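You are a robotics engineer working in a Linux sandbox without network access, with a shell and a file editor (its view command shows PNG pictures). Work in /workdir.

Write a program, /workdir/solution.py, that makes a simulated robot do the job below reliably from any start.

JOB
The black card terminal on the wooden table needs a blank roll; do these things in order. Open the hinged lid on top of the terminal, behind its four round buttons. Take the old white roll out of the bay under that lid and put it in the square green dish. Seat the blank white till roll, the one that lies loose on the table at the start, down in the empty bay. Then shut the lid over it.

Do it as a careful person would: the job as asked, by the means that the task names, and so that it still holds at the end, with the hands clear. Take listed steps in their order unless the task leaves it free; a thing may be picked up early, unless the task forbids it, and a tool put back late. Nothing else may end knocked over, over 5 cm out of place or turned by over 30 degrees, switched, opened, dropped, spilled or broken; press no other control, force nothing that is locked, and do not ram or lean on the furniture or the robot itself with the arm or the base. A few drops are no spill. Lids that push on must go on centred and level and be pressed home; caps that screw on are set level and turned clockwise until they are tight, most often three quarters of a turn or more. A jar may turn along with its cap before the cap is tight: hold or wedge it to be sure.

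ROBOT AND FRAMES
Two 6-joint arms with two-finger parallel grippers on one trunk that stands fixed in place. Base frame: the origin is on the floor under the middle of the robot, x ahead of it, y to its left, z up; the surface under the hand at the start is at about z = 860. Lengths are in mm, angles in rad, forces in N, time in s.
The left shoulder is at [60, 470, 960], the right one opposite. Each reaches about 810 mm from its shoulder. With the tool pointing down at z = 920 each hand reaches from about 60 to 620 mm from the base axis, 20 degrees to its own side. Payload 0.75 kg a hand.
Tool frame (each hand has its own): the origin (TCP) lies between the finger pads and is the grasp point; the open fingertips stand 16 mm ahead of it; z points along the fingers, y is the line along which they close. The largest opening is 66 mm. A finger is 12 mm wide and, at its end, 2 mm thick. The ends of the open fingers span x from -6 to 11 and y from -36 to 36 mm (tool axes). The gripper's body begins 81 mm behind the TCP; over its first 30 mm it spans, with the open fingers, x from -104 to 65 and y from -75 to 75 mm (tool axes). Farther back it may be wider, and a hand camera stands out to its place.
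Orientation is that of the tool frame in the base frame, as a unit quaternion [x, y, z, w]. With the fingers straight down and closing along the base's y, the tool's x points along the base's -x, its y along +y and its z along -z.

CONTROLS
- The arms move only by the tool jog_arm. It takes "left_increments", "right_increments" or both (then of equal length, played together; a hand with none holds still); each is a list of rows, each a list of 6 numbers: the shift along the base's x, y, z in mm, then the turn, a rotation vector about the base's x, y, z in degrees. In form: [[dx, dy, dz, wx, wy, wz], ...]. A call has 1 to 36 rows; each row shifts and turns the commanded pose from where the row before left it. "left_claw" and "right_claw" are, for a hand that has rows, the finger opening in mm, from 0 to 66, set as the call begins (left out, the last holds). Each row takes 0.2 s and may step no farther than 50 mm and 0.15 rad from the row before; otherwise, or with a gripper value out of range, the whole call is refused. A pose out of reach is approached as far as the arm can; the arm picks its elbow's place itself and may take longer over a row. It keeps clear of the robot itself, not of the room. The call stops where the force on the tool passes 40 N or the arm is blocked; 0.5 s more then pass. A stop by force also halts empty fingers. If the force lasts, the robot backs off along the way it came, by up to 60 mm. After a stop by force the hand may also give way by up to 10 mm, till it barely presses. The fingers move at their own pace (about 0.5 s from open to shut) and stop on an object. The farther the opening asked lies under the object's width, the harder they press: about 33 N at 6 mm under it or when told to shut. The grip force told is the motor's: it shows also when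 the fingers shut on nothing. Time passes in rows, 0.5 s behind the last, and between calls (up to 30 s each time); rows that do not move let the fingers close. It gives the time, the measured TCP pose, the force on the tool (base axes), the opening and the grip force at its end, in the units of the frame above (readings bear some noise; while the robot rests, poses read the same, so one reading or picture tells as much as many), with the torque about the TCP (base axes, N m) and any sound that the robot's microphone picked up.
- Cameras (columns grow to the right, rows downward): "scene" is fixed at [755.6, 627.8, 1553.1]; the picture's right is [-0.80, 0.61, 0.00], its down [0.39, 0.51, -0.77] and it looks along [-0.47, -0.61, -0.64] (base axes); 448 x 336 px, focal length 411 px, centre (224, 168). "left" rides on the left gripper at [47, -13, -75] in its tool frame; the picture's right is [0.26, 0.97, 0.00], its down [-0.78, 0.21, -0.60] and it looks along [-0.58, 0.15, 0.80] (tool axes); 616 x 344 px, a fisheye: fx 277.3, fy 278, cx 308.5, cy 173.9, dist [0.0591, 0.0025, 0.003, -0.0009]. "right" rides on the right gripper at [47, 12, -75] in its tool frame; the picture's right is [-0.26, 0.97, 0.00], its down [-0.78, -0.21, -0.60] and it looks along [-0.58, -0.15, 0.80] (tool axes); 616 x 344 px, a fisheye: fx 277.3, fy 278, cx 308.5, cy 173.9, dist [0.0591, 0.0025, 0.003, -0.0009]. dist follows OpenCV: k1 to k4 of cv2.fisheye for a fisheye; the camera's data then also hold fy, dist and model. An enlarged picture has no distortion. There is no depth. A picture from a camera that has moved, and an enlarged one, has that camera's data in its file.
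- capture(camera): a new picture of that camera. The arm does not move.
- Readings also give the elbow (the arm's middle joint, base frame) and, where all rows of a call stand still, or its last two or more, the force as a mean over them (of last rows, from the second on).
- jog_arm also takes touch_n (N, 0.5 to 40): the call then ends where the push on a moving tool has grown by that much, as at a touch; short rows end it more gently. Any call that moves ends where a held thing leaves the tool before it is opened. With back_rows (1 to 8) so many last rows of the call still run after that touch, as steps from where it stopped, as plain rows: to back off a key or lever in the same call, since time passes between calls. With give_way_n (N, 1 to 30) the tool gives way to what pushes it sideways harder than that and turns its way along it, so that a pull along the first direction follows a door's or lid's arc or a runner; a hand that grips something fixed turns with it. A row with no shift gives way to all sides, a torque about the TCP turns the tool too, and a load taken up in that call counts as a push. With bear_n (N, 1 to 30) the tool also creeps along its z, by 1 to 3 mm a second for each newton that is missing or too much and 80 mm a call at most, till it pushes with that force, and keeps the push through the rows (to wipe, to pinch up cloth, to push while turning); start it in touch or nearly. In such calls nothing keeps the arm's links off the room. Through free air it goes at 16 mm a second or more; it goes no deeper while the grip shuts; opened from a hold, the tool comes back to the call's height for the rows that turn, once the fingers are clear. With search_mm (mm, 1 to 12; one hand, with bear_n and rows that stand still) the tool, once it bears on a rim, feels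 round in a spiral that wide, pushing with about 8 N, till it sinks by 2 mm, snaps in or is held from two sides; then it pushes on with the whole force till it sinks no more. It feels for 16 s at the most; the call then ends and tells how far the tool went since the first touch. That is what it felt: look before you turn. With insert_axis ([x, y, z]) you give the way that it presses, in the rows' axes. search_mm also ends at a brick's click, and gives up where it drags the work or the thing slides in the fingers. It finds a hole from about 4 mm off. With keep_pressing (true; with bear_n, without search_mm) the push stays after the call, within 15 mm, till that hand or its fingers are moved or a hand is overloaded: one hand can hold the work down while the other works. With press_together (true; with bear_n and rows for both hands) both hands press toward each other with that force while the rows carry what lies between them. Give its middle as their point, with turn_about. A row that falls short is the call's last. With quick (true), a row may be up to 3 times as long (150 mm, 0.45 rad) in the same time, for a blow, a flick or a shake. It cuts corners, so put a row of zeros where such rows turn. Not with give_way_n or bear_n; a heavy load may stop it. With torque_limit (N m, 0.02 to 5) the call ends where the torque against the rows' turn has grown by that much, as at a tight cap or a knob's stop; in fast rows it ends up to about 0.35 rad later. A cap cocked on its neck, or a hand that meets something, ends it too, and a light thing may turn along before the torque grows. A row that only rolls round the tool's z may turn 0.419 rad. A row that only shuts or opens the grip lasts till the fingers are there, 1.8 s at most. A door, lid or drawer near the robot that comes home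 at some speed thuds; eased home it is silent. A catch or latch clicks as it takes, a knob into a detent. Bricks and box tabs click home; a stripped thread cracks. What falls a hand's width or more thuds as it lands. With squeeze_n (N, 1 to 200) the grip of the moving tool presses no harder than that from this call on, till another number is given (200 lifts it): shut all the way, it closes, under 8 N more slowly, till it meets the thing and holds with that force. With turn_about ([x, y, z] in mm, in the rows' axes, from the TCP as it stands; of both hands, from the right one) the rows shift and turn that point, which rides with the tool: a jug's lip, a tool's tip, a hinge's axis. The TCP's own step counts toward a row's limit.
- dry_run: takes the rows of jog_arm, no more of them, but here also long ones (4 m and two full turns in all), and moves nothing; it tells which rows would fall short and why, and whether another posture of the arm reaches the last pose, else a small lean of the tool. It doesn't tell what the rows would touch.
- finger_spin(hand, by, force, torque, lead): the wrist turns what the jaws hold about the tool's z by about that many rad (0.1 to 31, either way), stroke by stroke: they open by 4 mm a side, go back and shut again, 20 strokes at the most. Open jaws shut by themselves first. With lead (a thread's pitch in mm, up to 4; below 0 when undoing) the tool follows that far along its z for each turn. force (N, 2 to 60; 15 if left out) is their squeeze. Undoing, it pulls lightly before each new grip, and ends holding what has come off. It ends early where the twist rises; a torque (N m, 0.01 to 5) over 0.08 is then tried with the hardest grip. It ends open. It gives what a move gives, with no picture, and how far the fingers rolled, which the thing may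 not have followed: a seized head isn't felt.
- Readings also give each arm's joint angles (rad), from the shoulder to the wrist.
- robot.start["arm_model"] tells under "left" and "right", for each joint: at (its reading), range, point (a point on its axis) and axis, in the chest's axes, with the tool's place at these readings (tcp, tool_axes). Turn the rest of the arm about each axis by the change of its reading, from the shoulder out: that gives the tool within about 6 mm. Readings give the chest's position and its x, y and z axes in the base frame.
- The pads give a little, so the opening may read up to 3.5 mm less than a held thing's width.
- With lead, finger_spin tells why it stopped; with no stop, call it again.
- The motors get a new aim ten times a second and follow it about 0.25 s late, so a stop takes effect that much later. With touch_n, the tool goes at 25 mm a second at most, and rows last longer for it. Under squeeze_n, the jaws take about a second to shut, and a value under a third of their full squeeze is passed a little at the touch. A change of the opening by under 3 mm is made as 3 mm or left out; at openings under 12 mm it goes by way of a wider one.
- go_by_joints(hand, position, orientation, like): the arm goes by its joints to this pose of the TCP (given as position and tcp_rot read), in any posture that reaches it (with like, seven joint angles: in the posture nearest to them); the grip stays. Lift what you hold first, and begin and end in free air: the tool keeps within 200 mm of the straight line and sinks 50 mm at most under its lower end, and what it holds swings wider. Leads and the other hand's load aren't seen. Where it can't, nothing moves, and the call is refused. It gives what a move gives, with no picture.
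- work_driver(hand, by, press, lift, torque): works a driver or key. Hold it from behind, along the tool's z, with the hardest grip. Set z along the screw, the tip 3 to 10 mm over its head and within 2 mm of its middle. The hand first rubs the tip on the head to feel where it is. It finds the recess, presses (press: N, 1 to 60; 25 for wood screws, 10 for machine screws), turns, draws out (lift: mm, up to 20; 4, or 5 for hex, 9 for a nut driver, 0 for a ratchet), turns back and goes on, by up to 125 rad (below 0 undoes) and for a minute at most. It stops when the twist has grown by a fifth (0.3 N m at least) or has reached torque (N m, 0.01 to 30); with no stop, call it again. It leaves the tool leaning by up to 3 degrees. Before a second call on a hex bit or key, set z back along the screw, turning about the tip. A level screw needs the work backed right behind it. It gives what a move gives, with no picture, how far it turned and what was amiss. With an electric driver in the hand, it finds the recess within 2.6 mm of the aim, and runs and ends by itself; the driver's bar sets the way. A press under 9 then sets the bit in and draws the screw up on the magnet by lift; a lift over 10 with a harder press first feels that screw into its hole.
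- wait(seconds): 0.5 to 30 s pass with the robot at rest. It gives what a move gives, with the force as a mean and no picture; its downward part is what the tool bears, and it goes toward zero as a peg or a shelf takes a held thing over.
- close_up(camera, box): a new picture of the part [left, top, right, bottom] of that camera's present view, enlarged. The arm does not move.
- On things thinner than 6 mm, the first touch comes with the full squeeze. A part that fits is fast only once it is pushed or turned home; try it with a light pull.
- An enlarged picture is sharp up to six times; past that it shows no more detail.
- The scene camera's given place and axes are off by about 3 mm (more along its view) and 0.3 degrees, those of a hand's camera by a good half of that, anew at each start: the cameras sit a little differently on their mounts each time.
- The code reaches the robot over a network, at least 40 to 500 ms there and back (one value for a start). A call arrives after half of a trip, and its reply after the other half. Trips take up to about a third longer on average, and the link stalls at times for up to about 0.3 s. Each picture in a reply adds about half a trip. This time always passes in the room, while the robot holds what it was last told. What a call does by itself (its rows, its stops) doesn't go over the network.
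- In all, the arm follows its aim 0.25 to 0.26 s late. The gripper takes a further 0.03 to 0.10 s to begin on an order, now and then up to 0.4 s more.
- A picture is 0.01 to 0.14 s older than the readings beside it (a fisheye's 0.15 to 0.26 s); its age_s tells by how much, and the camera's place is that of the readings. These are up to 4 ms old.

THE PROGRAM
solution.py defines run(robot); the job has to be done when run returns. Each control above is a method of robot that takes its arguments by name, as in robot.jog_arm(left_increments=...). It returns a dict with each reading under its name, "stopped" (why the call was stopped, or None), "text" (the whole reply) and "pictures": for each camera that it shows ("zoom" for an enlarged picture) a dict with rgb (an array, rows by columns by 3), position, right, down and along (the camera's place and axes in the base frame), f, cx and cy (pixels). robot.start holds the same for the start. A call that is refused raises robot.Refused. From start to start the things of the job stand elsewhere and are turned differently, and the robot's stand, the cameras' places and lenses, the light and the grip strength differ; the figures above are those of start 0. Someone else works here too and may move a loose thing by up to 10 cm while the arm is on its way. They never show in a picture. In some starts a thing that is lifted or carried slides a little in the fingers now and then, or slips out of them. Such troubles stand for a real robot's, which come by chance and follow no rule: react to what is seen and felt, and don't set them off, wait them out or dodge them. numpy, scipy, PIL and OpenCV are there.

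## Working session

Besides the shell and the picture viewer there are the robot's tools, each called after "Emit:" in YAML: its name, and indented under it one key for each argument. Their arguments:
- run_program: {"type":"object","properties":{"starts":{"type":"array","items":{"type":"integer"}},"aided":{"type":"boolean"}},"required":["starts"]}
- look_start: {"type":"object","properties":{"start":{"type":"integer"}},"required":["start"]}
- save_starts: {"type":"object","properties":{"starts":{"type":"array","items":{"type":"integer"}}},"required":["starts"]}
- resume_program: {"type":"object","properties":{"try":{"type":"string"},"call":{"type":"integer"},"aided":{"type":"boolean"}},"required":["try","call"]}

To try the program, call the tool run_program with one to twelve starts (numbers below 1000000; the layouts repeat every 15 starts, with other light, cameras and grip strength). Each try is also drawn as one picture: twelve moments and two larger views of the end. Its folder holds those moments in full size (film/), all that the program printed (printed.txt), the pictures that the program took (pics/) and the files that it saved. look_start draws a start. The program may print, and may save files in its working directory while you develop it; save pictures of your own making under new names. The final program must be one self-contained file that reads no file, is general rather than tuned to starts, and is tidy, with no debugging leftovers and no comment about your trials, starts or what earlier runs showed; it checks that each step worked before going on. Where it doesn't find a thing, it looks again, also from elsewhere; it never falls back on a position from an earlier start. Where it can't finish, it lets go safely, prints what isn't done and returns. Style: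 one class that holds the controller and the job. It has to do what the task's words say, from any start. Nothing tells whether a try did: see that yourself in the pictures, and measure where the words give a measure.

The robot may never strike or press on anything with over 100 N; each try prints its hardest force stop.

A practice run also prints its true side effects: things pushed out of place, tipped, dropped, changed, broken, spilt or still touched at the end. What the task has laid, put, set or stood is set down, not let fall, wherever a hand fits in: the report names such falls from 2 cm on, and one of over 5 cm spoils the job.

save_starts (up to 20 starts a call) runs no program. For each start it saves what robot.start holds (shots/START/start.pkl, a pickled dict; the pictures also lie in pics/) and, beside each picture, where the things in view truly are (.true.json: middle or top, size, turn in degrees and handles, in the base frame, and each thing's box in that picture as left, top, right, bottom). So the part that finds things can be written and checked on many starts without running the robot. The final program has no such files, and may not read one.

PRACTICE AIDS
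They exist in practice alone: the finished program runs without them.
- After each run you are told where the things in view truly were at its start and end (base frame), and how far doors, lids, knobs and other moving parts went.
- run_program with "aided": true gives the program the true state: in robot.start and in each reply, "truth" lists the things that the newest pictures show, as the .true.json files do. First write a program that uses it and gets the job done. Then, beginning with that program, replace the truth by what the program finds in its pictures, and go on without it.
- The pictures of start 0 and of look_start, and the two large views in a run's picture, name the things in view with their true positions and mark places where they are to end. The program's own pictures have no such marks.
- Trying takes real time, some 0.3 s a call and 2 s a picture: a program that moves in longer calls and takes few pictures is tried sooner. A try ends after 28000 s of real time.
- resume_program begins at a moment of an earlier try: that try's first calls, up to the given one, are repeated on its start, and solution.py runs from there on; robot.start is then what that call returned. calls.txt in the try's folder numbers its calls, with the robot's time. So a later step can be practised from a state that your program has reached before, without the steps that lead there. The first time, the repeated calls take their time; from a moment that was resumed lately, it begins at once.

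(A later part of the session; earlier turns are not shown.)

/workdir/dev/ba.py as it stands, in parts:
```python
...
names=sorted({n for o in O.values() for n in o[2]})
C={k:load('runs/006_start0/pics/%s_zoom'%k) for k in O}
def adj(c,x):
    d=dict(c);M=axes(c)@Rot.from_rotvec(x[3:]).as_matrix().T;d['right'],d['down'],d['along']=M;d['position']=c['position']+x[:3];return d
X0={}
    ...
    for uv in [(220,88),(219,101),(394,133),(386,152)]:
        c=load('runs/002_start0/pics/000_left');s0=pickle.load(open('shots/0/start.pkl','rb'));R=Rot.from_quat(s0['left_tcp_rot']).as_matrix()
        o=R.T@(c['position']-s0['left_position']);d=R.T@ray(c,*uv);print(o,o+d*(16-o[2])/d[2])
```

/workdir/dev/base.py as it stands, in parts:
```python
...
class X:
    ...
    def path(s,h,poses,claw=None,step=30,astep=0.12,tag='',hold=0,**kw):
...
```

View /workdir/m.png

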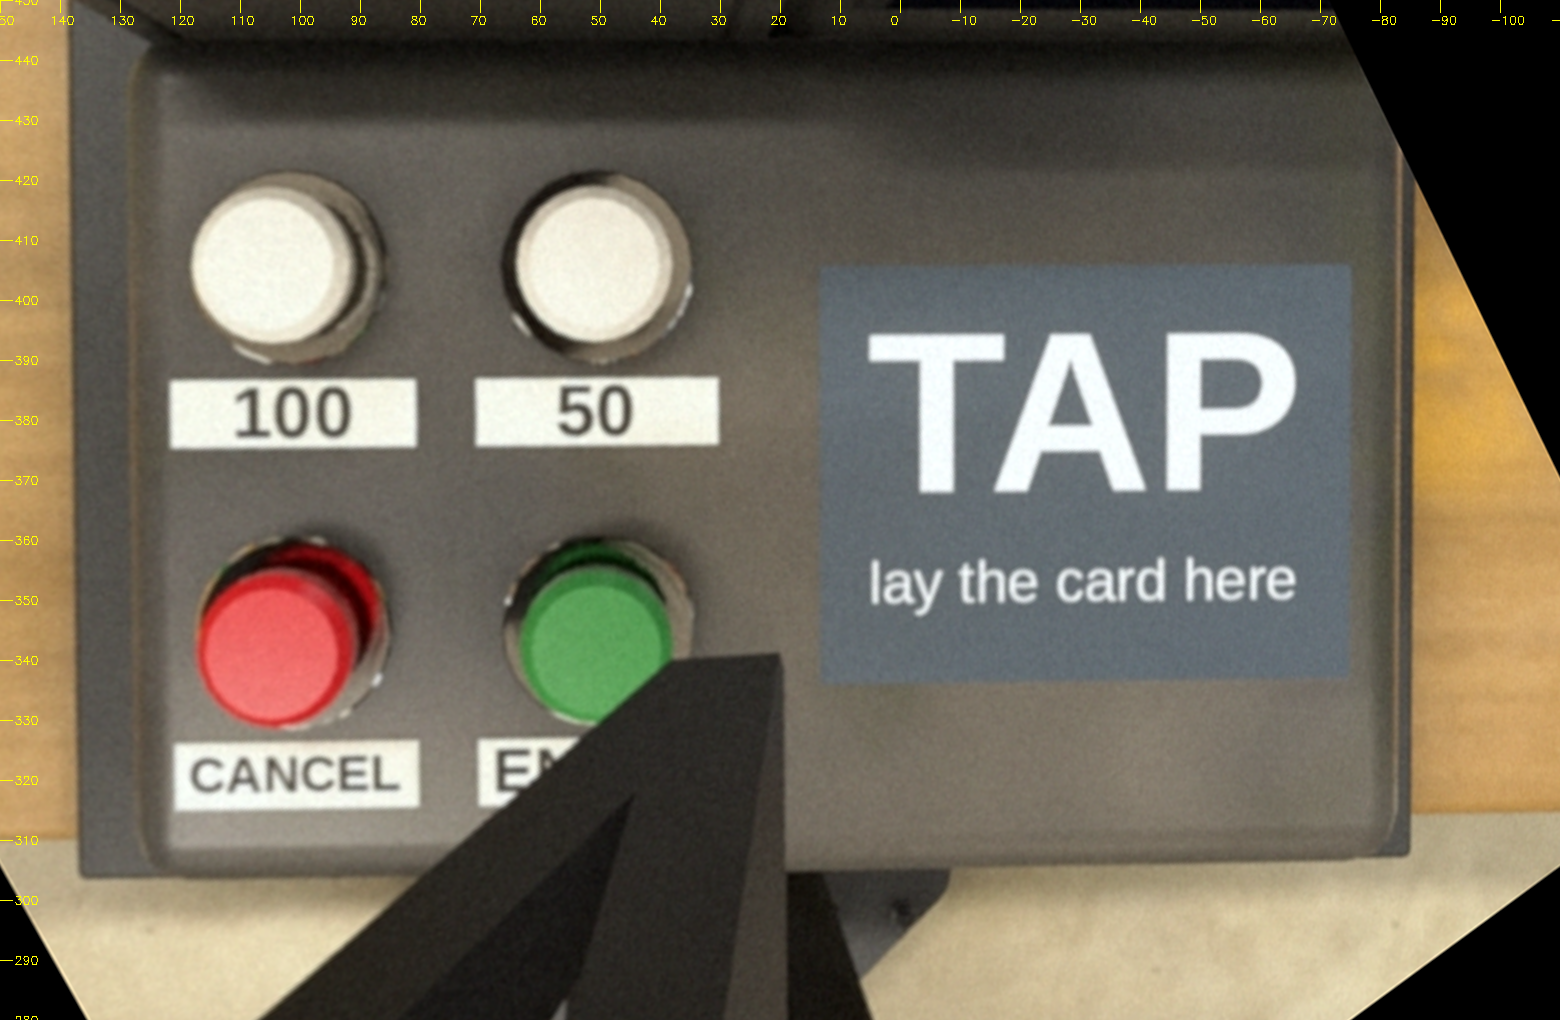

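```bash
cd /workdir; cat > dev/vis.py <<'EOF'
import numpy as np, cv2, json, pickle
from scipy.spatial.transform import Rotation as Rot
from scipy.optimize import least_squares
np.set_printoptions(precision=2, suppress=True, linewidth=200)
def mkview(c):
    v=dict(c); u,_,w=np.linalg.svd(np.array([c['right'],c['down'],c['along']],float)); v['axes']=u@w
    v['position']=np.array(c['position'],float); v['img']=cv2.GaussianBlur(c['rgb'].astype(np.float32),(0,0),0.7); return v
def load(path):
    c=json.load(open(path+'.json')); c['rgb']=cv2.imread(path+'.png')[...,::-1].copy(); return mkview(c)
def project(v,P):
    q=(P-v['position'])@v['axes'].T
    r=np.maximum(np.hypot(q[...,0],q[...,1]),1e-9)
    if 'dist' in v:
        th=np.arctan2(r,q[...,2]); s=th*np.polyval(np.r_[v['dist'][::-1],1],th*th)/r
    else: s=1/np.maximum(q[...,2],1e-3)
    return np.stack([v['cx']-.5+v['f']*q[...,0]*s, v['cy']-.5+v.get('fy',v['f'])*q[...,1]*s],-1)
def moved(v,x):
    return dict(v,position=v['position']+x[:3],axes=v['axes']@Rot.from_rotvec(x[3:]).as_matrix().T)
def sample(img,uv):
    sh=uv.shape[:-1]; m=uv.reshape(sh[0],-1,2).astype(np.float32)
    return cv2.remap(img,m,None,cv2.INTER_LINEAR,borderMode=cv2.BORDER_REPLICATE).reshape(*sh,-1)
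GREY=(.33,.34,.33)
def outline(corners,z,w,gap,closed=True):
    c=np.array(corners,float); out=[]
    for a,b in zip(c,np.roll(c,-1,0) if closed else c[1:]):
        L=np.linalg.norm(b-a); t=(b-a)/L; n=max(1,round(L/gap)) if not isinstance(gap,int) else gap
        for s in (np.arange(n)+.5)/n: out.append([*(a+(b-a)*s),z,-t[1],t[0],0,*w,0])
    return np.array(out)
def rect(x0,x1,y0,y1): return [(x0,y0),(x1,y0),(x1,y1),(x0,y1)]
def ring(x,y,z,r,w,n=24,far=1):
    a=np.arange(n)*2*np.pi/n
    return np.array([[x+r*np.cos(t),y+r*np.sin(t),z,-np.cos(t),-np.sin(t),0,*w,far] for t in a])
def box(lo,hi): return np.r_[np.eye(3),-np.eye(3)],np.r_[hi,-np.array(lo)]
def hidden(o,P,solids):
    h=np.zeros(len(P),bool)
    for A,b in solids:
        room=b-A@o; rate=(P-o)@A.T
        with np.errstate(divide='ignore',invalid='ignore'): t=room/rate
        enter=np.where(rate<0,t,0).max(1); leave=np.where(rate>0,t,1).min(1)
        h|=enter<np.minimum(leave,1)
    return h
def fingers(p,R,w,m=2.5):
    out=[]
    for s in (1,-1):
        A=np.array([[0,0,1],[0,-s,0],[0,s,.46],[-1,0,.42],[1,0,.3],[0,0,-1]],float)
        b=np.array([16,-w/2,w/2+2+7.4,6.2,15.3,90])+m
        A=A@R.T; out.append((A,b+A@p))
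    return out
def usable(v,E,solids):
    uv=project(v,E[:,:3]); h,w=v['img'].shape[:2]; d=E[:,:3]-v['position']; d/=np.linalg.norm(d,axis=1)[:,None]
    ok=(uv>4).all(1)&(uv<(w-5,h-5)).all(1)&(d@v['axes'][2]>0.4)&~hidden(v['position'],E[:,:3],solids)
    return ok&((E[:,9]==0)|((d*E[:,3:6]).sum(1)<0.08))&(d[:,2]<-0.2)
def normals(v,E):
    P=E[:,:3]; uv=project(v,P); t=project(v,P+np.cross(E[:,3:6],[0,0,1]))-uv; t/=np.linalg.norm(t,axis=1)[:,None]
    n=t@[[0,1],[-1,0]]; n*=np.sign(((project(v,P+E[:,3:6])-uv)*n).sum(1))[:,None]
    return uv,t,n
def trace(v,E,reach):
    uv,t,n=normals(v,E); s=np.arange(-reach-1.5,reach+1.51,.5)
    pts=uv[:,None,None]+s[:,None,None]*n[:,None,None]+np.array([-1,0,1])[:,None]*t[:,None,None]
    prof=np.einsum('nskc,nc->ns',sample(v['img'],pts),E[:,6:9])/3
    g=(prof[:,4:]-prof[:,:-4])/2; s=s[2:-2]
    peak=(g[:,1:-1]>=g[:,:-2])&(g[:,1:-1]>g[:,2:])
    k=1+np.argmax(np.where(peak,g[:,1:-1]*np.exp(-.5*(s[1:-1]/reach)**2),0),1); i=np.arange(len(E))
    a,b,c=g[i,k-1],g[i,k],g[i,k+1]
    off=s[k]+.25*np.clip((a-c)/np.minimum(a-2*b+c,-1e-6),-1,1)
    return uv+off[:,None]*n,n,peak[i,k-1]&(b>2.5)
def coarse(v,E,span):
    """best turn of the camera"""
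    img=cv2.GaussianBlur(v['img'],(0,0),v['f']/200); step=v['f']/160
    best=(-1,None)
    g=np.arange(-span,span+1e-6,step/v['f'])
    sh=np.stack(np.meshgrid(g,g),-1).reshape(-1,2)
    for spin in np.radians([-4,-2,0,2,4]):
        u=moved(v,np.r_[0,0,0,v['axes'][2]*spin]); uv,t,n=normals(u,E)
        J=[(project(moved(u,np.r_[0,0,0,u['axes'][k]*.02]),E[:,:3])-project(moved(u,np.r_[0,0,0,-u['axes'][k]*.02]),E[:,:3]))/.04 for k in (0,1)]
        p=uv[:,None]+sh[None,:,:1]*J[0][:,None]+sh[None,:,1:]*J[1][:,None]
        d=np.einsum('nsc,nc->ns',sample(img,p+step*n[:,None])-sample(img,p-step*n[:,None]),E[:,6:9])
        sc=(d/(np.abs(d)+15)).mean(0); k=sc.argmax()
        if sc[k]>best[0]: best=(sc[k],moved(u,np.r_[0,0,0,sh[k]@u['axes'][:2]]))
    return best
NAMES='zd zb rb lx lh lw px0 px1 py0 py1 tx0 tx1 tb ty0 ty1 ts0 ts1 ps0 ps1 mx0 mx1 my0 my1 mz zp a0 a1 a2 a3'.split()
M0=dict(zd=912,zb=923.5,rb=12,lx=-24.5,lh=5.5,lw=20,px0=-161.5,px1=-92,py0=-150.5,py1=-61.5,tx0=-129.5,tx1=-103.2,tb=-107.6,ty0=-92.5,ty1=-69.7,ts0=-84,ts1=-78.2,ps0=-125.2,ps1=-119.4,mx0=-212,mx1=68,my0=-190,my1=80,mz=865,zp=912,a0=-90.5,a1=-99.8,a2=-106.3,a3=-116)
BX=(-152.3,-92.3)
def model(m):
    E=[]
    for x in BX:
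        for y in (-25,25):
            E.append(outline(rect(x+m['lx']-m['lh'],x+m['lx']+m['lh'],y-m['lw'],y+m['lw']),m['zd'],GREY,5))
            E.append(ring(x,y,m['zb'],m['rb'],GREY if x>-100 else (1,-1,0) if y>0 else (-1,1,0)))
    E.append(outline(rect(m['px0'],m['px1'],m['py0'],m['py1']),m['zp'],(-1,0,1),10))
    E.append(outline([(m['tb'],m['ty0']),(m['tx1'],m['ty0']),(m['tx1'],m['ty1']),(m['tb'],m['ty1'])],m['zp'],GREY,3,False))
    E.append(outline([(m['tb'],m['ts1']),(m['tx0'],m['ts1']),(m['tx0'],m['ts0']),(m['tb'],m['ts0'])],m['zp'],GREY,3,False))
    E.append(outline([(m['tx1'],m['ps1']-12),(m['tx1'],m['ps1']),(m['tx0'],m['ps1']),(m['tx0'],m['ps0'])],m['zp'],GREY,3,False))
    E.append(outline([(m['tx0'],m['a3']),(m['tx1'],m['a2']),(m['tx1'],m['a1']),(m['tx0'],m['a0'])],m['zp'],GREY,3,False))
    E.append(outline(rect(m['mx0'],m['mx1'],m['my0'],m['my1']),m['mz'],(-.6,-.4,0),20))
    return np.vstack(E)
def body(lid_open):
    S=[box((-190,-163,860),(-52,57,909)),box((-54,-163,860),(56,-52,972)),box((-54,-54,860),(56,56,968))]
    S+=[box((x-11,y-11,900),(x+11,y+11,921)) for x in BX for y in (-25,25)]
    S.append(box((38,-54,950),(105,54,1068)) if lid_open else box((-38,-54,950),(-23,54,1005)))
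    return S
def tool_of(v,hand):
    s=1 if hand=='left' else -1
    u,_,w=np.linalg.svd(np.array([[.26*s,.97,0],[-.78,.21*s,-.6],[-.58,.15*s,.8]])); R=v['axes'].T@(u@w)
    return v['position']-R@[46.7,-13*s,-74.6],R
def fit(v,E,solids,hand=None,w=66,sig=(6,.06),span=.12):
    def vis(u): return E[usable(u,E,solids+(fingers(*tool_of(u,hand),w) if hand else []))]
    sc,u=coarse(v,vis(v),span)
    x=np.r_[0,0,0,Rot.from_matrix(u['axes'].T@v['axes']).as_rotvec()]; S=np.repeat(sig,3); k=max(1,v['f']/400)
    for reach in (7,5,3.5,2.5,2):
        u=moved(v,x); F=vis(u); q,n,ok=trace(u,F,reach*k)
        r=least_squares(lambda x:np.r_[((project(moved(v,x),F[ok,:3])-q[ok])*n[ok]).sum(1),.5*x/S],x,loss='cauchy',f_scale=reach*k/4,x_scale=S); x=r.x
    good=(np.abs(r.fun[:-6])<k).sum()
    return moved(v,x),x,sc,good,len(F),r
def draw(v,E,sc=1.5):
    im=cv2.resize(v['rgb'][...,::-1],None,fx=sc,fy=sc,interpolation=cv2.INTER_CUBIC)
    for a,b in (project(v,E[:,:3])+.5)*sc-.5: cv2.circle(im,(int(a*8),int(b*8)),8,(255,0,255),-1,cv2.LINE_AA,3)
    return im
EOF
cat > dev/calib.py <<'EOF'
import sys; sys.path.insert(0,'dev')
from vis import *
O=np.array([497.5,75,0])
items=[('006_start0',n+'_zoom',h,1) for n,h in (('057',None),('060','left'),('063','left'),('067','left'),('077','left'))]+[('002_start0','001_zoom',None,0),('002_start0','010_zoom','left',0),('002_start0','006_left','left',0),('004_start0','049_left','left',1),('004_start0','051_left','left',1),('004_start0','005_left','left',0),('002_start0','000_right','right',0)]
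import glob
items+=[('006_start0',f.split('/')[-1][:-4],'left',1) for f in sorted(glob.glob('runs/006_start0/pics/0[5-9]*_left.png'))]
V=[];m=dict(M0)
for run,n,h,op in items:
    v=load(f'runs/{run}/pics/{n}');v['position']=v['position']-O
    u,x,sc,good,N,r=fit(v,model(m),body(op),h,sig=(6,.06) if h else (3,.005),span=.1 if h else .015)
    print(run,n,x[:3],np.degrees(x[3:]),round(sc,2),good,N)
    if good>0.5*N and N>60: V.append([v,x,h,op])
def full(m,op):
    E=model(m)
    return np.vstack([E,ring(m['rx'],m['ry'],938,25,GREY,48)]) if op else E
m.update(rx=0,ry=0);names=NAMES+['rx','ry']
for it in range(4):
    D=[]
    for v,x,h,op in V:
        u=moved(v,x);E=full(m,op);S=body(op);ok=usable(u,E,S+(fingers(*tool_of(u,h),66) if h else []))
        if op: ok[-48:]=usable(u,E[-48:],[box((-52,-54,860),(-45,54,953)),box((-52,46,860),(52,54,953)),S[-1],S[1]]+(fingers(*tool_of(u,h),66) if h else []))
        i=np.flatnonzero(ok);q,n,g=trace(u,E[i],(3 if it<2 else 2)*max(1,v['f']/400));D.append((i[g],q[g],n[g]))
    def res(z):
        mm=dict(zip(names,z));r=[];Es=[full(mm,0),full(mm,1)]
        for k,((v,_,h,op),(i,q,n)) in enumerate(zip(V,D)):
            x=z[len(names)+6*k:][:6];r+=[((project(moved(v,x),Es[op][i,:3])-q)*n).sum(1),.5*x/np.repeat((6,.06) if h else (3,.005),3)]
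        return np.concatenate(r)
    r=least_squares(res,np.r_[[m[k] for k in names],np.concatenate([v[1] for v in V])],loss='cauchy',f_scale=.5,x_scale='jac',max_nfev=15)
    m=dict(zip(names,r.x))
    for k in range(len(V)): V[k][1]=r.x[len(names)+6*k:][:6]
    print({k:round(float(a),1) for k,a in m.items()},np.median(np.abs(r.fun)))
pickle.dump(m,open('dev/model.pkl','wb'))
for v,x,h,op in V:
    if h: print(x[:3],np.degrees(x[3:]),'tcp err',tool_of(moved(v,x),h)[0]-tool_of(v,h)[0],tool_of(v,h)[0])
EOF
time python3 dev/calib.py
```

```text
006_start0 057_zoom [ 4.61 -0.22  4.23] [0.31 0.19 0.29] 0.61 200 218
006_start0 060_zoom [0.08 1.76 0.1 ] [ 1.3   1.68 -0.09] 0.77 210 223
006_start0 063_zoom [13.38  4.22 -4.8 ] [0.42 4.53 0.06] 0.79 50 50
006_start0 067_zoom [ 1.88  2.95 -0.07] [0.93 1.31 0.05] 0.78 194 237
006_start0 077_zoom [3.05 4.66 1.39] [1.03 1.36 0.58] 0.69 162 204
002_start0 001_zoom [ 5.81 -1.43  7.3 ] [0.41 0.04 0.11] 0.64 237 251
002_start0 010_zoom [5.34 9.72 3.26] [ 0.25  2.45 -0.57] 0.78 205 229
002_start0 006_left [1.92 7.73 2.02] [ 0.66  1.51 -0.61] 0.77 181 186
004_start0 049_left [-1.78  1.46  7.  ] [-0.96  1.08  0.01] 0.72 212 241
004_start0 051_left [ 4.01 10.28  3.87] [-1.41  3.22 -0.41] 0.71 146 164
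004_start0 005_left [-1.39  2.21  9.59] [-0.   -0.93 -1.4 ] 0.66 151 162
002_start0 000_right [ 1.18 11.74  1.49] [ 0.07 -0.91 -0.59] 0.68 151 156
006_start0 059_left [-1.5   2.67  0.11] [ 1.21  1.39 -0.43] 0.74 203 229
006_start0 062_left [ 5.15  0.17 -9.87] [1.59 3.39 0.14] 0.76 99 127
006_start0 066_left [ 0.82  3.97 -0.18] [0.66 1.06 0.03] 0.75 200 221
006_start0 069_left [ 1.84  3.27 -0.31] [ 0.44  1.69 -0.33] 0.71 83 84
006_start0 073_left [-0.54  4.88 -1.56] [ 0.71  0.62 -0.3 ] 0.8 23 23
006_start0 076_left [2.93 6.82 1.3 ] [0.49 1.32 0.32] 0.71 181 195
{'zd': 911.4, 'zb': 923.7, 'rb': 12.0, 'lx': -24.0, 'lh': 5.7, 'lw': 20.1, 'px0': -161.8, 'px1': -92.1, 'py0': -151.3, 'py1': -61.7, 'tx0': -129.9, 'tx1': -103.5, 'tb': -112.3, 'ty0': -92.6, 'ty1': -70.0, 'ts0': -84.2, 'ts1': -78.4, 'ps0': -131.4, 'ps1': -120.0, 'mx0': -212.1, 'mx1': 68.0, 'my0': -190.0, 'my1': 80.2, 'mz': 865.5, 'zp': 911.3, 'a0': -90.8, 'a1': -100.4, 'a2': -107.1, 'a3': -116.7, 'rx': -0.5, 'ry': -0.2} 0.20016482281278436
{'zd': 911.3, 'zb': 923.7, 'rb': 12.0, 'lx': -24.0, 'lh': 5.7, 'lw': 20.1, 'px0': -161.9, 'px1': -92.1, 'py0': -151.4, 'py1': -61.8, 'tx0': -129.9, 'tx1': -103.5, 'tb': -104.4, 'ty0': -92.7, 'ty1': -70.0, 'ts0': -84.3, 'ts1': -78.5, 'ps0': -105.7, 'ps1': -120.1, 'mx0': -212.1, 'mx1': 68.0, 'my0': -190.1, 'my1': 80.2, 'mz': 865.5, 'zp': 911.1, 'a0': -90.9, 'a1': -100.5, 'a2': -107.2, 'a3': -116.8, 'rx': -0.5, 'ry': -0.2} 0.19970422519934167
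{'zd': 911.3, 'zb': 923.7, 'rb': 12.0, 'lx': -24.0, 'lh': 5.7, 'lw': 20.1, 'px0': -161.9, 'px1': -92.1, 'py0': -151.4, 'py1': -61.8, 'tx0': -129.9, 'tx1': -103.5, 'tb': -104.4, 'ty0': -92.7, 'ty1': -70.0, 'ts0': -84.3, 'ts1': -78.5, 'ps0': -105.7, 'ps1': -120.1, 'mx0': -212.1, 'mx1': 68.0, 'my0': -190.1, 'my1': 80.2, 'mz': 865.5, 'zp': 911.1, 'a0': -90.9, 'a1': -100.5, 'a2': -107.2, 'a3': -116.8, 'rx': -0.5, 'ry': -0.2} 0.1976003712357413
{'zd': 911.3, 'zb': 923.7, 'rb': 12.0, 'lx': -24.0, 'lh': 5.7, 'lw': 20.1, 'px0': -161.9, 'px1': -92.1, 'py0': -151.4, 'py1': -61.8, 'tx0': -129.9, 'tx1': -103.5, 'tb': -104.4, 'ty0': -92.7, 'ty1': -70.0, 'ts0': -84.3, 'ts1': -78.5, 'ps0': -105.7, 'ps1': -120.1, 'mx0': -212.1, 'mx1': 68.0, 'my0': -190.1, 'my1': 80.2, 'mz': 865.5, 'zp': 911.1, 'a0': -90.9, 'a1': -100.5, 'a2': -107.2, 'a3': -116.8, 'rx': -0.5, 'ry': -0.2} 0.1976003712357413
[0.28 1.84 0.18] [ 1.3   1.65 -0.22] tcp err [-2.27  3.89  0.48] [-109.1    85.59 1082.01]
[1.89 2.92 0.29] [ 0.91  1.32 -0.02] tcp err [-0.14  4.32  0.48] [-103.85  -26.19 1035.51]
[3.09 4.78 1.58] [1.07 1.42 0.29] tcp err [1.41 6.32 0.27] [-155.99  -37.63 1025.74]
[5.45 9.7  3.29] [ 0.28  2.41 -0.75] tcp err [2.42 9.48 1.43] [-115.24   13.04 1106.31]
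[1.86 7.78 2.61] [ 0.69  1.51 -0.76] tcp err [0.04 8.08 1.55] [-123.13   12.61 1110.2 ]
[-1.45  1.47  6.31] [-0.98  1.12 -0.01] tcp err [-3.05  0.07  7.05] [ -74.17  158.19 1093.74]
[ 4.03 10.23  3.4 ] [-1.4   3.2  -0.42] tcp err [-0.74  7.99  2.21] [ -62.19   71.77 1060.89]
[-1.24  2.08  9.22] [-0.   -1.   -1.46] tcp err [-1.75  2.39  9.01] [ -31.89  139.02 1049.91]
[ 1.   11.46  1.46] [ 0.1  -0.87 -0.73] tcp err [ 1.96 11.    2.15] [-221.5  -163.79 1156.48]
[-1.41  2.71  0.2 ] [ 1.23  1.38 -0.49] tcp err [-3.56  4.7   0.44] [-109.24   85.77 1081.91]
[ 5.6  -0.05 -9.24] [1.59 3.31 0.03] tcp err [ 0.53  2.38 -8.53] [ -28.01    6.03 1050.32]
[0.82 3.92 0.09] [ 0.66  1.08 -0.02] tcp err [-0.85  4.94  0.22] [-103.85  -26.19 1035.51]
[ 2.18  3.48 -0.06] [ 0.42  1.69 -0.31] tcp err [-0.39  4.13  0.02] [ -20.75   -4.38 1009.64]
[3.13 6.85 1.39] [0.57 1.42 0.09] tcp err [1.48 7.6  0.01] [-155.99  -37.63 1025.74]
real	0m18.735s
user	0m18.820s
sys	0m0.477s
```

```bash
cd /workdir; ls; ls dev runs; cat dev/base.py dev/kin.py
```

```text
dev
m.png
m2.png
m_left.png
m_right.png
m_scene.png
pics
runs
shots
solution.py
start0
dev:
ba.pkl
ba.py
base.py
calib.py
cam.py
e1.py
e2.py
e3.py
e4.py
kin.py
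model.pkl
mont.py
opt.py
t.py
vis.py

runs:
002_start0
003_start0
004_start0
005_start0
006_start0
import numpy as np, pickle, json
from scipy.spatial.transform import Rotation as Rot
np.set_printoptions(precision=1, suppress=True, linewidth=200)
DOWN = Rot.from_quat([0,1,0,0])
def frame(z,xhint):
    z=np.array(z,float);z/=np.linalg.norm(z);x=np.array(xhint,float);x-=z*(x@z);x/=np.linalg.norm(x);return Rot.from_matrix(np.c_[x,np.cross(z,x),z])
class X:
    def __init__(s, robot):
        s.r = robot; s.last = robot.start; s.log=[]; s.T={}
        s.cmd={h:s.pose(h) for h in ('left','right')}
        s.rec('start',robot.start)
    def pose(s,h):
        return np.array(s.last[h+'_position'],float), Rot.from_quat(s.last[h+'_tcp_rot'])
    def rec(s,tag,rep):
        if 'left_position' in rep: s.last=rep
        for t in rep.get('truth',[]): s.T[t['name']]=t
        s.log.append((tag,{k:v for k,v in rep.items() if k!='pictures'},dict(s.cmd)))
        return rep
    def rows(s,p0,R0,p,R,step=30,astep=0.12):
        d=np.array(p,float)-p0; w=(R*R0.inv()).as_rotvec()
        n=int(max(1,np.ceil(np.linalg.norm(d)/step),np.ceil(np.linalg.norm(w)/astep)))
        return [list(map(float,np.r_[d/n,np.degrees(w)/n]))]*n
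    def path(s,h,poses,claw=None,step=30,astep=0.12,tag='',hold=0,**kw):
        p0,R0=s.cmd[h]; rows=[]
        for p,R in poses:
            if R is None: R=R0
            p=np.array(p,float)
            rows+=s.rows(p0,R0,p,R,step,astep); p0,R0=p,R
        rows+=[[0]*6]*hold
        s.cmd[h]=(p0,R0)
        while rows:
            a={h+'_increments':rows[:36]}; rows=rows[36:]
            if claw is not None: a[h+'_claw']=claw
            rep=s.rec(tag,s.r.jog_arm(**a,**kw))
            if rep['stopped']: break
        p1,R1=s.pose(h)
        extra=[l for l in rep['text'].split('\n') if not l.startswith(('left_','right_','chest','time_s')) and 'joints allow' not in l]
        print(tag,h,'aim',p0,'err',p1-p0,'rot',np.degrees((R1*R0.inv()).as_rotvec()),'F',rep[h+'_force'],'w',rep[h+'_width'],rep[h+'_finger_force'],'q',np.round(rep[h+'_joint angles'],2).tolist(),'t',rep['time_s'],rep['stopped'],extra)
        if rep['stopped']: s.cmd[h]=(p1,R1)
        return rep
    def go(s,h,p,R=None,**kw): return s.path(h,[(p,R)],**kw)
    def grip(s,h,w,**kw): return s.path(h,[s.cmd[h]],claw=w,hold=3,tag='grip',**kw)
    def cap(s,c): return s.rec('cap',s.r.capture(camera=c))
    def zoom(s,P,size=250):
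        c=s.r.start['pictures']['scene'] if not hasattr(s,'sc') else s.sc
        d=np.array(P)-c['position'];z=d@c['along'];u=c['cx']+c['f']*(d@c['right'])/z;v=c['cy']+c['f']*(d@c['down'])/z;r=c['f']*size/z/2
        return s.rec('zoom',s.r.close_up(camera='scene',box=[int(max(0,u-r)),int(max(0,v-r*.75)),int(min(448,u+r)),int(min(336,v+r*.75))]))
    def lid(s):
        print('   LID',s.T['card terminal lid']['now'])
    def save(s,name='log.pkl'):
        pickle.dump(s.log,open(name,'wb'))
import numpy as np, pickle
from scipy.spatial.transform import Rotation as Rot
from scipy.optimize import least_squares
np.set_printoptions(precision=2, suppress=True, linewidth=200)
class Arm:
    def __init__(s,start,h):
        m=start['arm_model'][h]; k=[0,1,3,4,5,6]; c=np.array(start['chest position'])
        s.at=np.array(m['at'])[k]; s.rng=np.array(m['range'])[k]; s.pt=np.array(m['point'])[k]+c
        s.ax=np.array(m['axis'])[k]; s.ax/=np.linalg.norm(s.ax,axis=1)[:,None]
        s.tcp=np.array(m['tcp'])+c; s.R=Rot.from_matrix(np.array(m['tool_axes']).T).as_matrix()
    def chain(s,q):
        R=np.eye(3);t=np.zeros(3);P=[];A=[]
        for i in range(6):
            P.append(R@s.pt[i]+t);A.append(R@s.ax[i])
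            Q=Rot.from_rotvec(s.ax[i]*(q[i]-s.at[i])).as_matrix()
            t=t+R@(s.pt[i]-Q@s.pt[i]);R=R@Q
        return R@s.tcp+t,R@s.R,np.array(P),np.array(A)
    def fk(s,q): return s.chain(q)[:2]
    def ik(s,p,R,q0):
        def f(q):
            a,B=s.fk(q); return np.r_[a-p,200*Rot.from_matrix(B@R.T).as_rotvec()]
        r=least_squares(f,np.clip(q0,s.rng[:,0]+1e-3,s.rng[:,1]-1e-3),bounds=(s.rng[:,0],s.rng[:,1]))
        return r.x,np.linalg.norm(r.fun)
```

```bash
cd /workdir; cat dev/vis.py; cat dev/e2.py; cat dev/opt.py
```

```text
import numpy as np, cv2, json, pickle
from scipy.spatial.transform import Rotation as Rot
from scipy.optimize import least_squares
np.set_printoptions(precision=2, suppress=True, linewidth=200)
def mkview(c):
    v=dict(c); u,_,w=np.linalg.svd(np.array([c['right'],c['down'],c['along']],float)); v['axes']=u@w
    v['position']=np.array(c['position'],float); v['img']=cv2.GaussianBlur(c['rgb'].astype(np.float32),(0,0),0.7); return v
def load(path):
    c=json.load(open(path+'.json')); c['rgb']=cv2.imread(path+'.png')[...,::-1].copy(); return mkview(c)
def project(v,P):
    q=(P-v['position'])@v['axes'].T
    r=np.maximum(np.hypot(q[...,0],q[...,1]),1e-9)
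    if 'dist' in v:
        th=np.arctan2(r,q[...,2]); s=th*np.polyval(np.r_[v['dist'][::-1],1],th*th)/r
    else: s=1/np.maximum(q[...,2],1e-3)
    return np.stack([v['cx']-.5+v['f']*q[...,0]*s, v['cy']-.5+v.get('fy',v['f'])*q[...,1]*s],-1)
def moved(v,x):
    return dict(v,position=v['position']+x[:3],axes=v['axes']@Rot.from_rotvec(x[3:]).as_matrix().T)
def sample(img,uv):
    sh=uv.shape[:-1]; m=uv.reshape(sh[0],-1,2).astype(np.float32)
    return cv2.remap(img,m,None,cv2.INTER_LINEAR,borderMode=cv2.BORDER_REPLICATE).reshape(*sh,-1)
GREY=(.33,.34,.33)
def outline(corners,z,w,gap,closed=True):
    c=np.array(corners,float); out=[]
    for a,b in zip(c,np.roll(c,-1,0) if closed else c[1:]):
        L=np.linalg.norm(b-a); t=(b-a)/L; n=max(1,round(L/gap)) if not isinstance(gap,int) else gap
        for s in (np.arange(n)+.5)/n: out.append([*(a+(b-a)*s),z,-t[1],t[0],0,*w,0])
    return np.array(out)
def rect(x0,x1,y0,y1): return [(x0,y0),(x1,y0),(x1,y1),(x0,y1)]
def ring(x,y,z,r,w,n=24,far=1):
    a=np.arange(n)*2*np.pi/n
    return np.array([[x+r*np.cos(t),y+r*np.sin(t),z,-np.cos(t),-np.sin(t),0,*w,far] for t in a])
def box(lo,hi): return np.r_[np.eye(3),-np.eye(3)],np.r_[hi,-np.array(lo)]
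def hidden(o,P,solids):
    h=np.zeros(len(P),bool)
    for A,b in solids:
        room=b-A@o; rate=(P-o)@A.T
        with np.errstate(divide='ignore',invalid='ignore'): t=room/rate
        enter=np.where(rate<0,t,0).max(1); leave=np.where(rate>0,t,1).min(1)
        h|=enter<np.minimum(leave,1)
    return h
def fingers(p,R,w,m=2.5):
    out=[]
    for s in (1,-1):
        A=np.array([[0,0,1],[0,-s,0],[0,s,.46],[-1,0,.42],[1,0,.3],[0,0,-1]],float)
        b=np.array([16,-w/2,w/2+2+7.4,6.2,15.3,90])+m
        A=A@R.T; out.append((A,b+A@p))
    return out
def usable(v,E,solids):
    uv=project(v,E[:,:3]); h,w=v['img'].shape[:2]; d=E[:,:3]-v['position']; d/=np.linalg.norm(d,axis=1)[:,None]
    ok=(uv>4).all(1)&(uv<(w-5,h-5)).all(1)&(d@v['axes'][2]>0.4)&~hidden(v['position'],E[:,:3],solids)
    return ok&((E[:,9]==0)|((d*E[:,3:6]).sum(1)<0.08))&(d[:,2]<-0.2)
def normals(v,E):
    P=E[:,:3]; uv=project(v,P); t=project(v,P+np.cross(E[:,3:6],[0,0,1]))-uv; t/=np.linalg.norm(t,axis=1)[:,None]
    n=t@[[0,1],[-1,0]]; n*=np.sign(((project(v,P+E[:,3:6])-uv)*n).sum(1))[:,None]
    return uv,t,n
def trace(v,E,reach):
    uv,t,n=normals(v,E); s=np.arange(-reach-1.5,reach+1.51,.5)
    pts=uv[:,None,None]+s[:,None,None]*n[:,None,None]+np.array([-1,0,1])[:,None]*t[:,None,None]
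    prof=np.einsum('nskc,nc->ns',sample(v['img'],pts),E[:,6:9])/3
    g=(prof[:,4:]-prof[:,:-4])/2; s=s[2:-2]
    peak=(g[:,1:-1]>=g[:,:-2])&(g[:,1:-1]>g[:,2:])
    k=1+np.argmax(np.where(peak,g[:,1:-1]*np.exp(-.5*(s[1:-1]/reach)**2),0),1); i=np.arange(len(E))
    a,b,c=g[i,k-1],g[i,k],g[i,k+1]
    off=s[k]+.25*np.clip((a-c)/np.minimum(a-2*b+c,-1e-6),-1,1)
    return uv+off[:,None]*n,n,peak[i,k-1]&(b>2.5)
def coarse(v,E,span):
    """best turn of the camera"""
    img=cv2.GaussianBlur(v['img'],(0,0),v['f']/200); step=v['f']/160
    best=(-1,None)
    g=np.arange(-span,span+1e-6,step/v['f'])
    sh=np.stack(np.meshgrid(g,g),-1).reshape(-1,2)
    for spin in np.radians([-4,-2,0,2,4]):
        u=moved(v,np.r_[0,0,0,v['axes'][2]*spin]); uv,t,n=normals(u,E)
        J=[(project(moved(u,np.r_[0,0,0,u['axes'][k]*.02]),E[:,:3])-project(moved(u,np.r_[0,0,0,-u['axes'][k]*.02]),E[:,:3]))/.04 for k in (0,1)]
        p=uv[:,None]+sh[None,:,:1]*J[0][:,None]+sh[None,:,1:]*J[1][:,None]
        d=np.einsum('nsc,nc->ns',sample(img,p+step*n[:,None])-sample(img,p-step*n[:,None]),E[:,6:9])
        sc=(d/(np.abs(d)+15)).mean(0); k=sc.argmax()
        if sc[k]>best[0]: best=(sc[k],moved(u,np.r_[0,0,0,sh[k]@u['axes'][:2]]))
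    return best
NAMES='zd zb rb lx lh lw px0 px1 py0 py1 tx0 tx1 tb ty0 ty1 ts0 ts1 ps0 ps1 mx0 mx1 my0 my1 mz zp a0 a1 a2 a3'.split()
M0=dict(zd=912,zb=923.5,rb=12,lx=-24.5,lh=5.5,lw=20,px0=-161.5,px1=-92,py0=-150.5,py1=-61.5,tx0=-129.5,tx1=-103.2,tb=-107.6,ty0=-92.5,ty1=-69.7,ts0=-84,ts1=-78.2,ps0=-125.2,ps1=-119.4,mx0=-212,mx1=68,my0=-190,my1=80,mz=865,zp=912,a0=-90.5,a1=-99.8,a2=-106.3,a3=-116)
BX=(-152.3,-92.3)
def model(m):
    E=[]
    for x in BX:
        for y in (-25,25):
            E.append(outline(rect(x+m['lx']-m['lh'],x+m['lx']+m['lh'],y-m['lw'],y+m['lw']),m['zd'],GREY,5))
            E.append(ring(x,y,m['zb'],m['rb'],GREY if x>-100 else (1,-1,0) if y>0 else (-1,1,0)))
    E.append(outline(rect(m['px0'],m['px1'],m['py0'],m['py1']),m['zp'],(-1,0,1),10))
    E.append(outline([(m['tb'],m['ty0']),(m['tx1'],m['ty0']),(m['tx1'],m['ty1']),(m['tb'],m['ty1'])],m['zp'],GREY,3,False))
    E.append(outline([(m['tb'],m['ts1']),(m['tx0'],m['ts1']),(m['tx0'],m['ts0']),(m['tb'],m['ts0'])],m['zp'],GREY,3,False))
    E.append(outline([(m['tx1'],m['ps1']-12),(m['tx1'],m['ps1']),(m['tx0'],m['ps1']),(m['tx0'],m['ps0'])],m['zp'],GREY,3,False))
    E.append(outline([(m['tx0'],m['a3']),(m['tx1'],m['a2']),(m['tx1'],m['a1']),(m['tx0'],m['a0'])],m['zp'],GREY,3,False))
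    E.append(outline(rect(m['mx0'],m['mx1'],m['my0'],m['my1']),m['mz'],(-.6,-.4,0),20))
    return np.vstack(E)
def body(lid_open):
    S=[box((-190,-163,860),(-52,57,909)),box((-54,-163,860),(56,-52,972)),box((-54,-54,860),(56,56,968))]
    S+=[box((x-11,y-11,900),(x+11,y+11,921)) for x in BX for y in (-25,25)]
    S.append(box((38,-54,950),(105,54,1068)) if lid_open else box((-38,-54,950),(-23,54,1005)))
    return S
def tool_of(v,hand):
    s=1 if hand=='left' else -1
    u,_,w=np.linalg.svd(np.array([[.26*s,.97,0],[-.78,.21*s,-.6],[-.58,.15*s,.8]])); R=v['axes'].T@(u@w)
    return v['position']-R@[46.7,-13*s,-74.6],R
def fit(v,E,solids,hand=None,w=66,sig=(6,.06),span=.12):
    def vis(u): return E[usable(u,E,solids+(fingers(*tool_of(u,hand),w) if hand else []))]
    sc,u=coarse(v,vis(v),span)
    x=np.r_[0,0,0,Rot.from_matrix(u['axes'].T@v['axes']).as_rotvec()]; S=np.repeat(sig,3); k=max(1,v['f']/400)
    for reach in (7,5,3.5,2.5,2):
        u=moved(v,x); F=vis(u); q,n,ok=trace(u,F,reach*k)
        r=least_squares(lambda x:np.r_[((project(moved(v,x),F[ok,:3])-q[ok])*n[ok]).sum(1),.5*x/S],x,loss='cauchy',f_scale=reach*k/4,x_scale=S); x=r.x
    good=(np.abs(r.fun[:-6])<k).sum()
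    return moved(v,x),x,sc,good,len(F),r
def draw(v,E,sc=1.5):
    im=cv2.resize(v['rgb'][...,::-1],None,fx=sc,fy=sc,interpolation=cv2.INTER_CUBIC)
    for a,b in (project(v,E[:,:3])+.5)*sc-.5: cv2.circle(im,(int(a*8),int(b*8)),8,(255,0,255),-1,cv2.LINE_AA,3)
    return im
def run(robot):
    x=X(robot)
    lid=x.T['card terminal lid']; piv=np.array([lid['pivot'][0],lid['handles'][0][1],964.])
    x.go('right',[280,-350,1156],DOWN,tag='park')
    def arc(a,rel=(-83,46,22),tilt=0.2):
        Q=Rot.from_euler('y',a,degrees=True)
        return piv+Q.apply(rel), Q*frame([0,-1,-tilt],[0,0,1])
    p,R=arc(0)
    x.go('left',[350,200,1120],frame([0,-0.3,-1],[-0.7,-0.7,0]),tag='via')
    x.go('left',p+[0,90,60],R,tag='pre')
    x.cap('left');x.zoom(p,350)
    x.go('left',p+[0,40,8],R,tag='pre2',claw=45)
    x.cap('left');x.zoom(p)
    x.go('left',p,R,tag='at',step=10)
    x.cap('left');x.zoom(p,200)
    x.save()
    x.grip('left',0)
    x.cap('left');x.zoom(p,200);x.lid()
    for a in (5,10,20,35,50):
        x.path('left',[arc(a)],step=6,tag='arc%d'%a)
        x.zoom(piv,300);x.lid()
    x.cap('left')
    x.grip('left',22)
    x.rec('w',robot.wait(seconds=1.5))
    x.zoom(piv,300);x.lid()
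    x.grip('left',0)
    for a in (65,80,90,100):
        x.path('left',[arc(a)],step=6,tag='arc%d'%a)
        x.zoom(piv,300);x.lid()
    x.cap('left')
    x.grip('left',30)
    p,R=arc(100)
    x.go('left',p+[0,50,10],R,tag='out')
    x.zoom(piv,300);x.lid()
    x.go('left',[430,230,1100],frame([0,-1,-0.7],[0,0,1]),tag='look',claw=66)
    x.cap('left')
    x.go('left',[450,140,1060],frame([0.3,-0.5,-1],[0,-1,0]),tag='look')
    x.cap('left')
    x.rec('zoom',robot.close_up(camera='left',box=[170,30,450,310]))
    x.go('left',[330,250,1120],frame([0.3,-0.3,-1],[0,-1,0]),tag='away')
    x.zoom(piv+[-50,0,-20],200);x.lid()
    print(x.T)
    x.save()
import numpy as np
from scipy.spatial.transform import Rotation as Rot
np.set_printoptions(precision=1, suppress=True, linewidth=200)
def frame(z,xhint):
    z=np.array(z,float);z/=np.linalg.norm(z);x=np.array(xhint,float);x-=z*(x@z);x/=np.linalg.norm(x);return np.c_[x,np.cross(z,x),z]
def finger_edges(w):
    E=[]
    for s in (1,-1):
        for x0,sx in ((0.5,-0.42),(10.5,0.18)):
            E.append((np.array([x0,s*(w/2+2),16]),np.array([sx,s*0.46,-1])))
    return E
def clearance(p,R,w,rim=952.5):
    c=1e9
    for a,d in finger_edges(w):
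        A=p+R@a;D=R@d
        if D[2]<=0.05: return -99
        t=max(0,(rim-A[2])/D[2]);Q=A+t*D
        c=min(c,45-abs(Q[0]),46-abs(Q[1]))
    return c
def best(sh,hg,w=57,cam=1,reach=600):
    out=[]
    for yaw in range(-90,1,5):
      u=np.array([np.cos(np.radians(yaw)),np.sin(np.radians(yaw)),0])
      for tilt in range(-10,45,1):
        t=np.radians(tilt);z=u*np.sin(t)+[0,0,-np.cos(t)];R=frame(z,cam*u)
        low=np.array([0.5,0,16]) if (cam>0)==(tilt>=0) else np.array([10.5,0,16])
        p=np.array([0,0,938-hg])+u*0-R@low
        if np.linalg.norm(p-200*z-sh)>reach: continue
        out.append((round(clearance(p,R,w),1),yaw,tilt))
    return sorted(out)[::-1][:3]
for name,b,sy in [('2',(497.5,125),470),('0',(497.5,75),470),('1',(497.5,25),470),('8',(547.5,75),470),('10',(547.5,25),470),('4',(497.5,-25),470)]:
    sh=np.array([60-b[0],sy-b[1],960])
    for cam in (1,-1):
        print(name,'cam far' if cam>0 else 'cam near',[ (hg,best(sh,hg,cam=cam)[0]) for hg in (6,10,14)])
```

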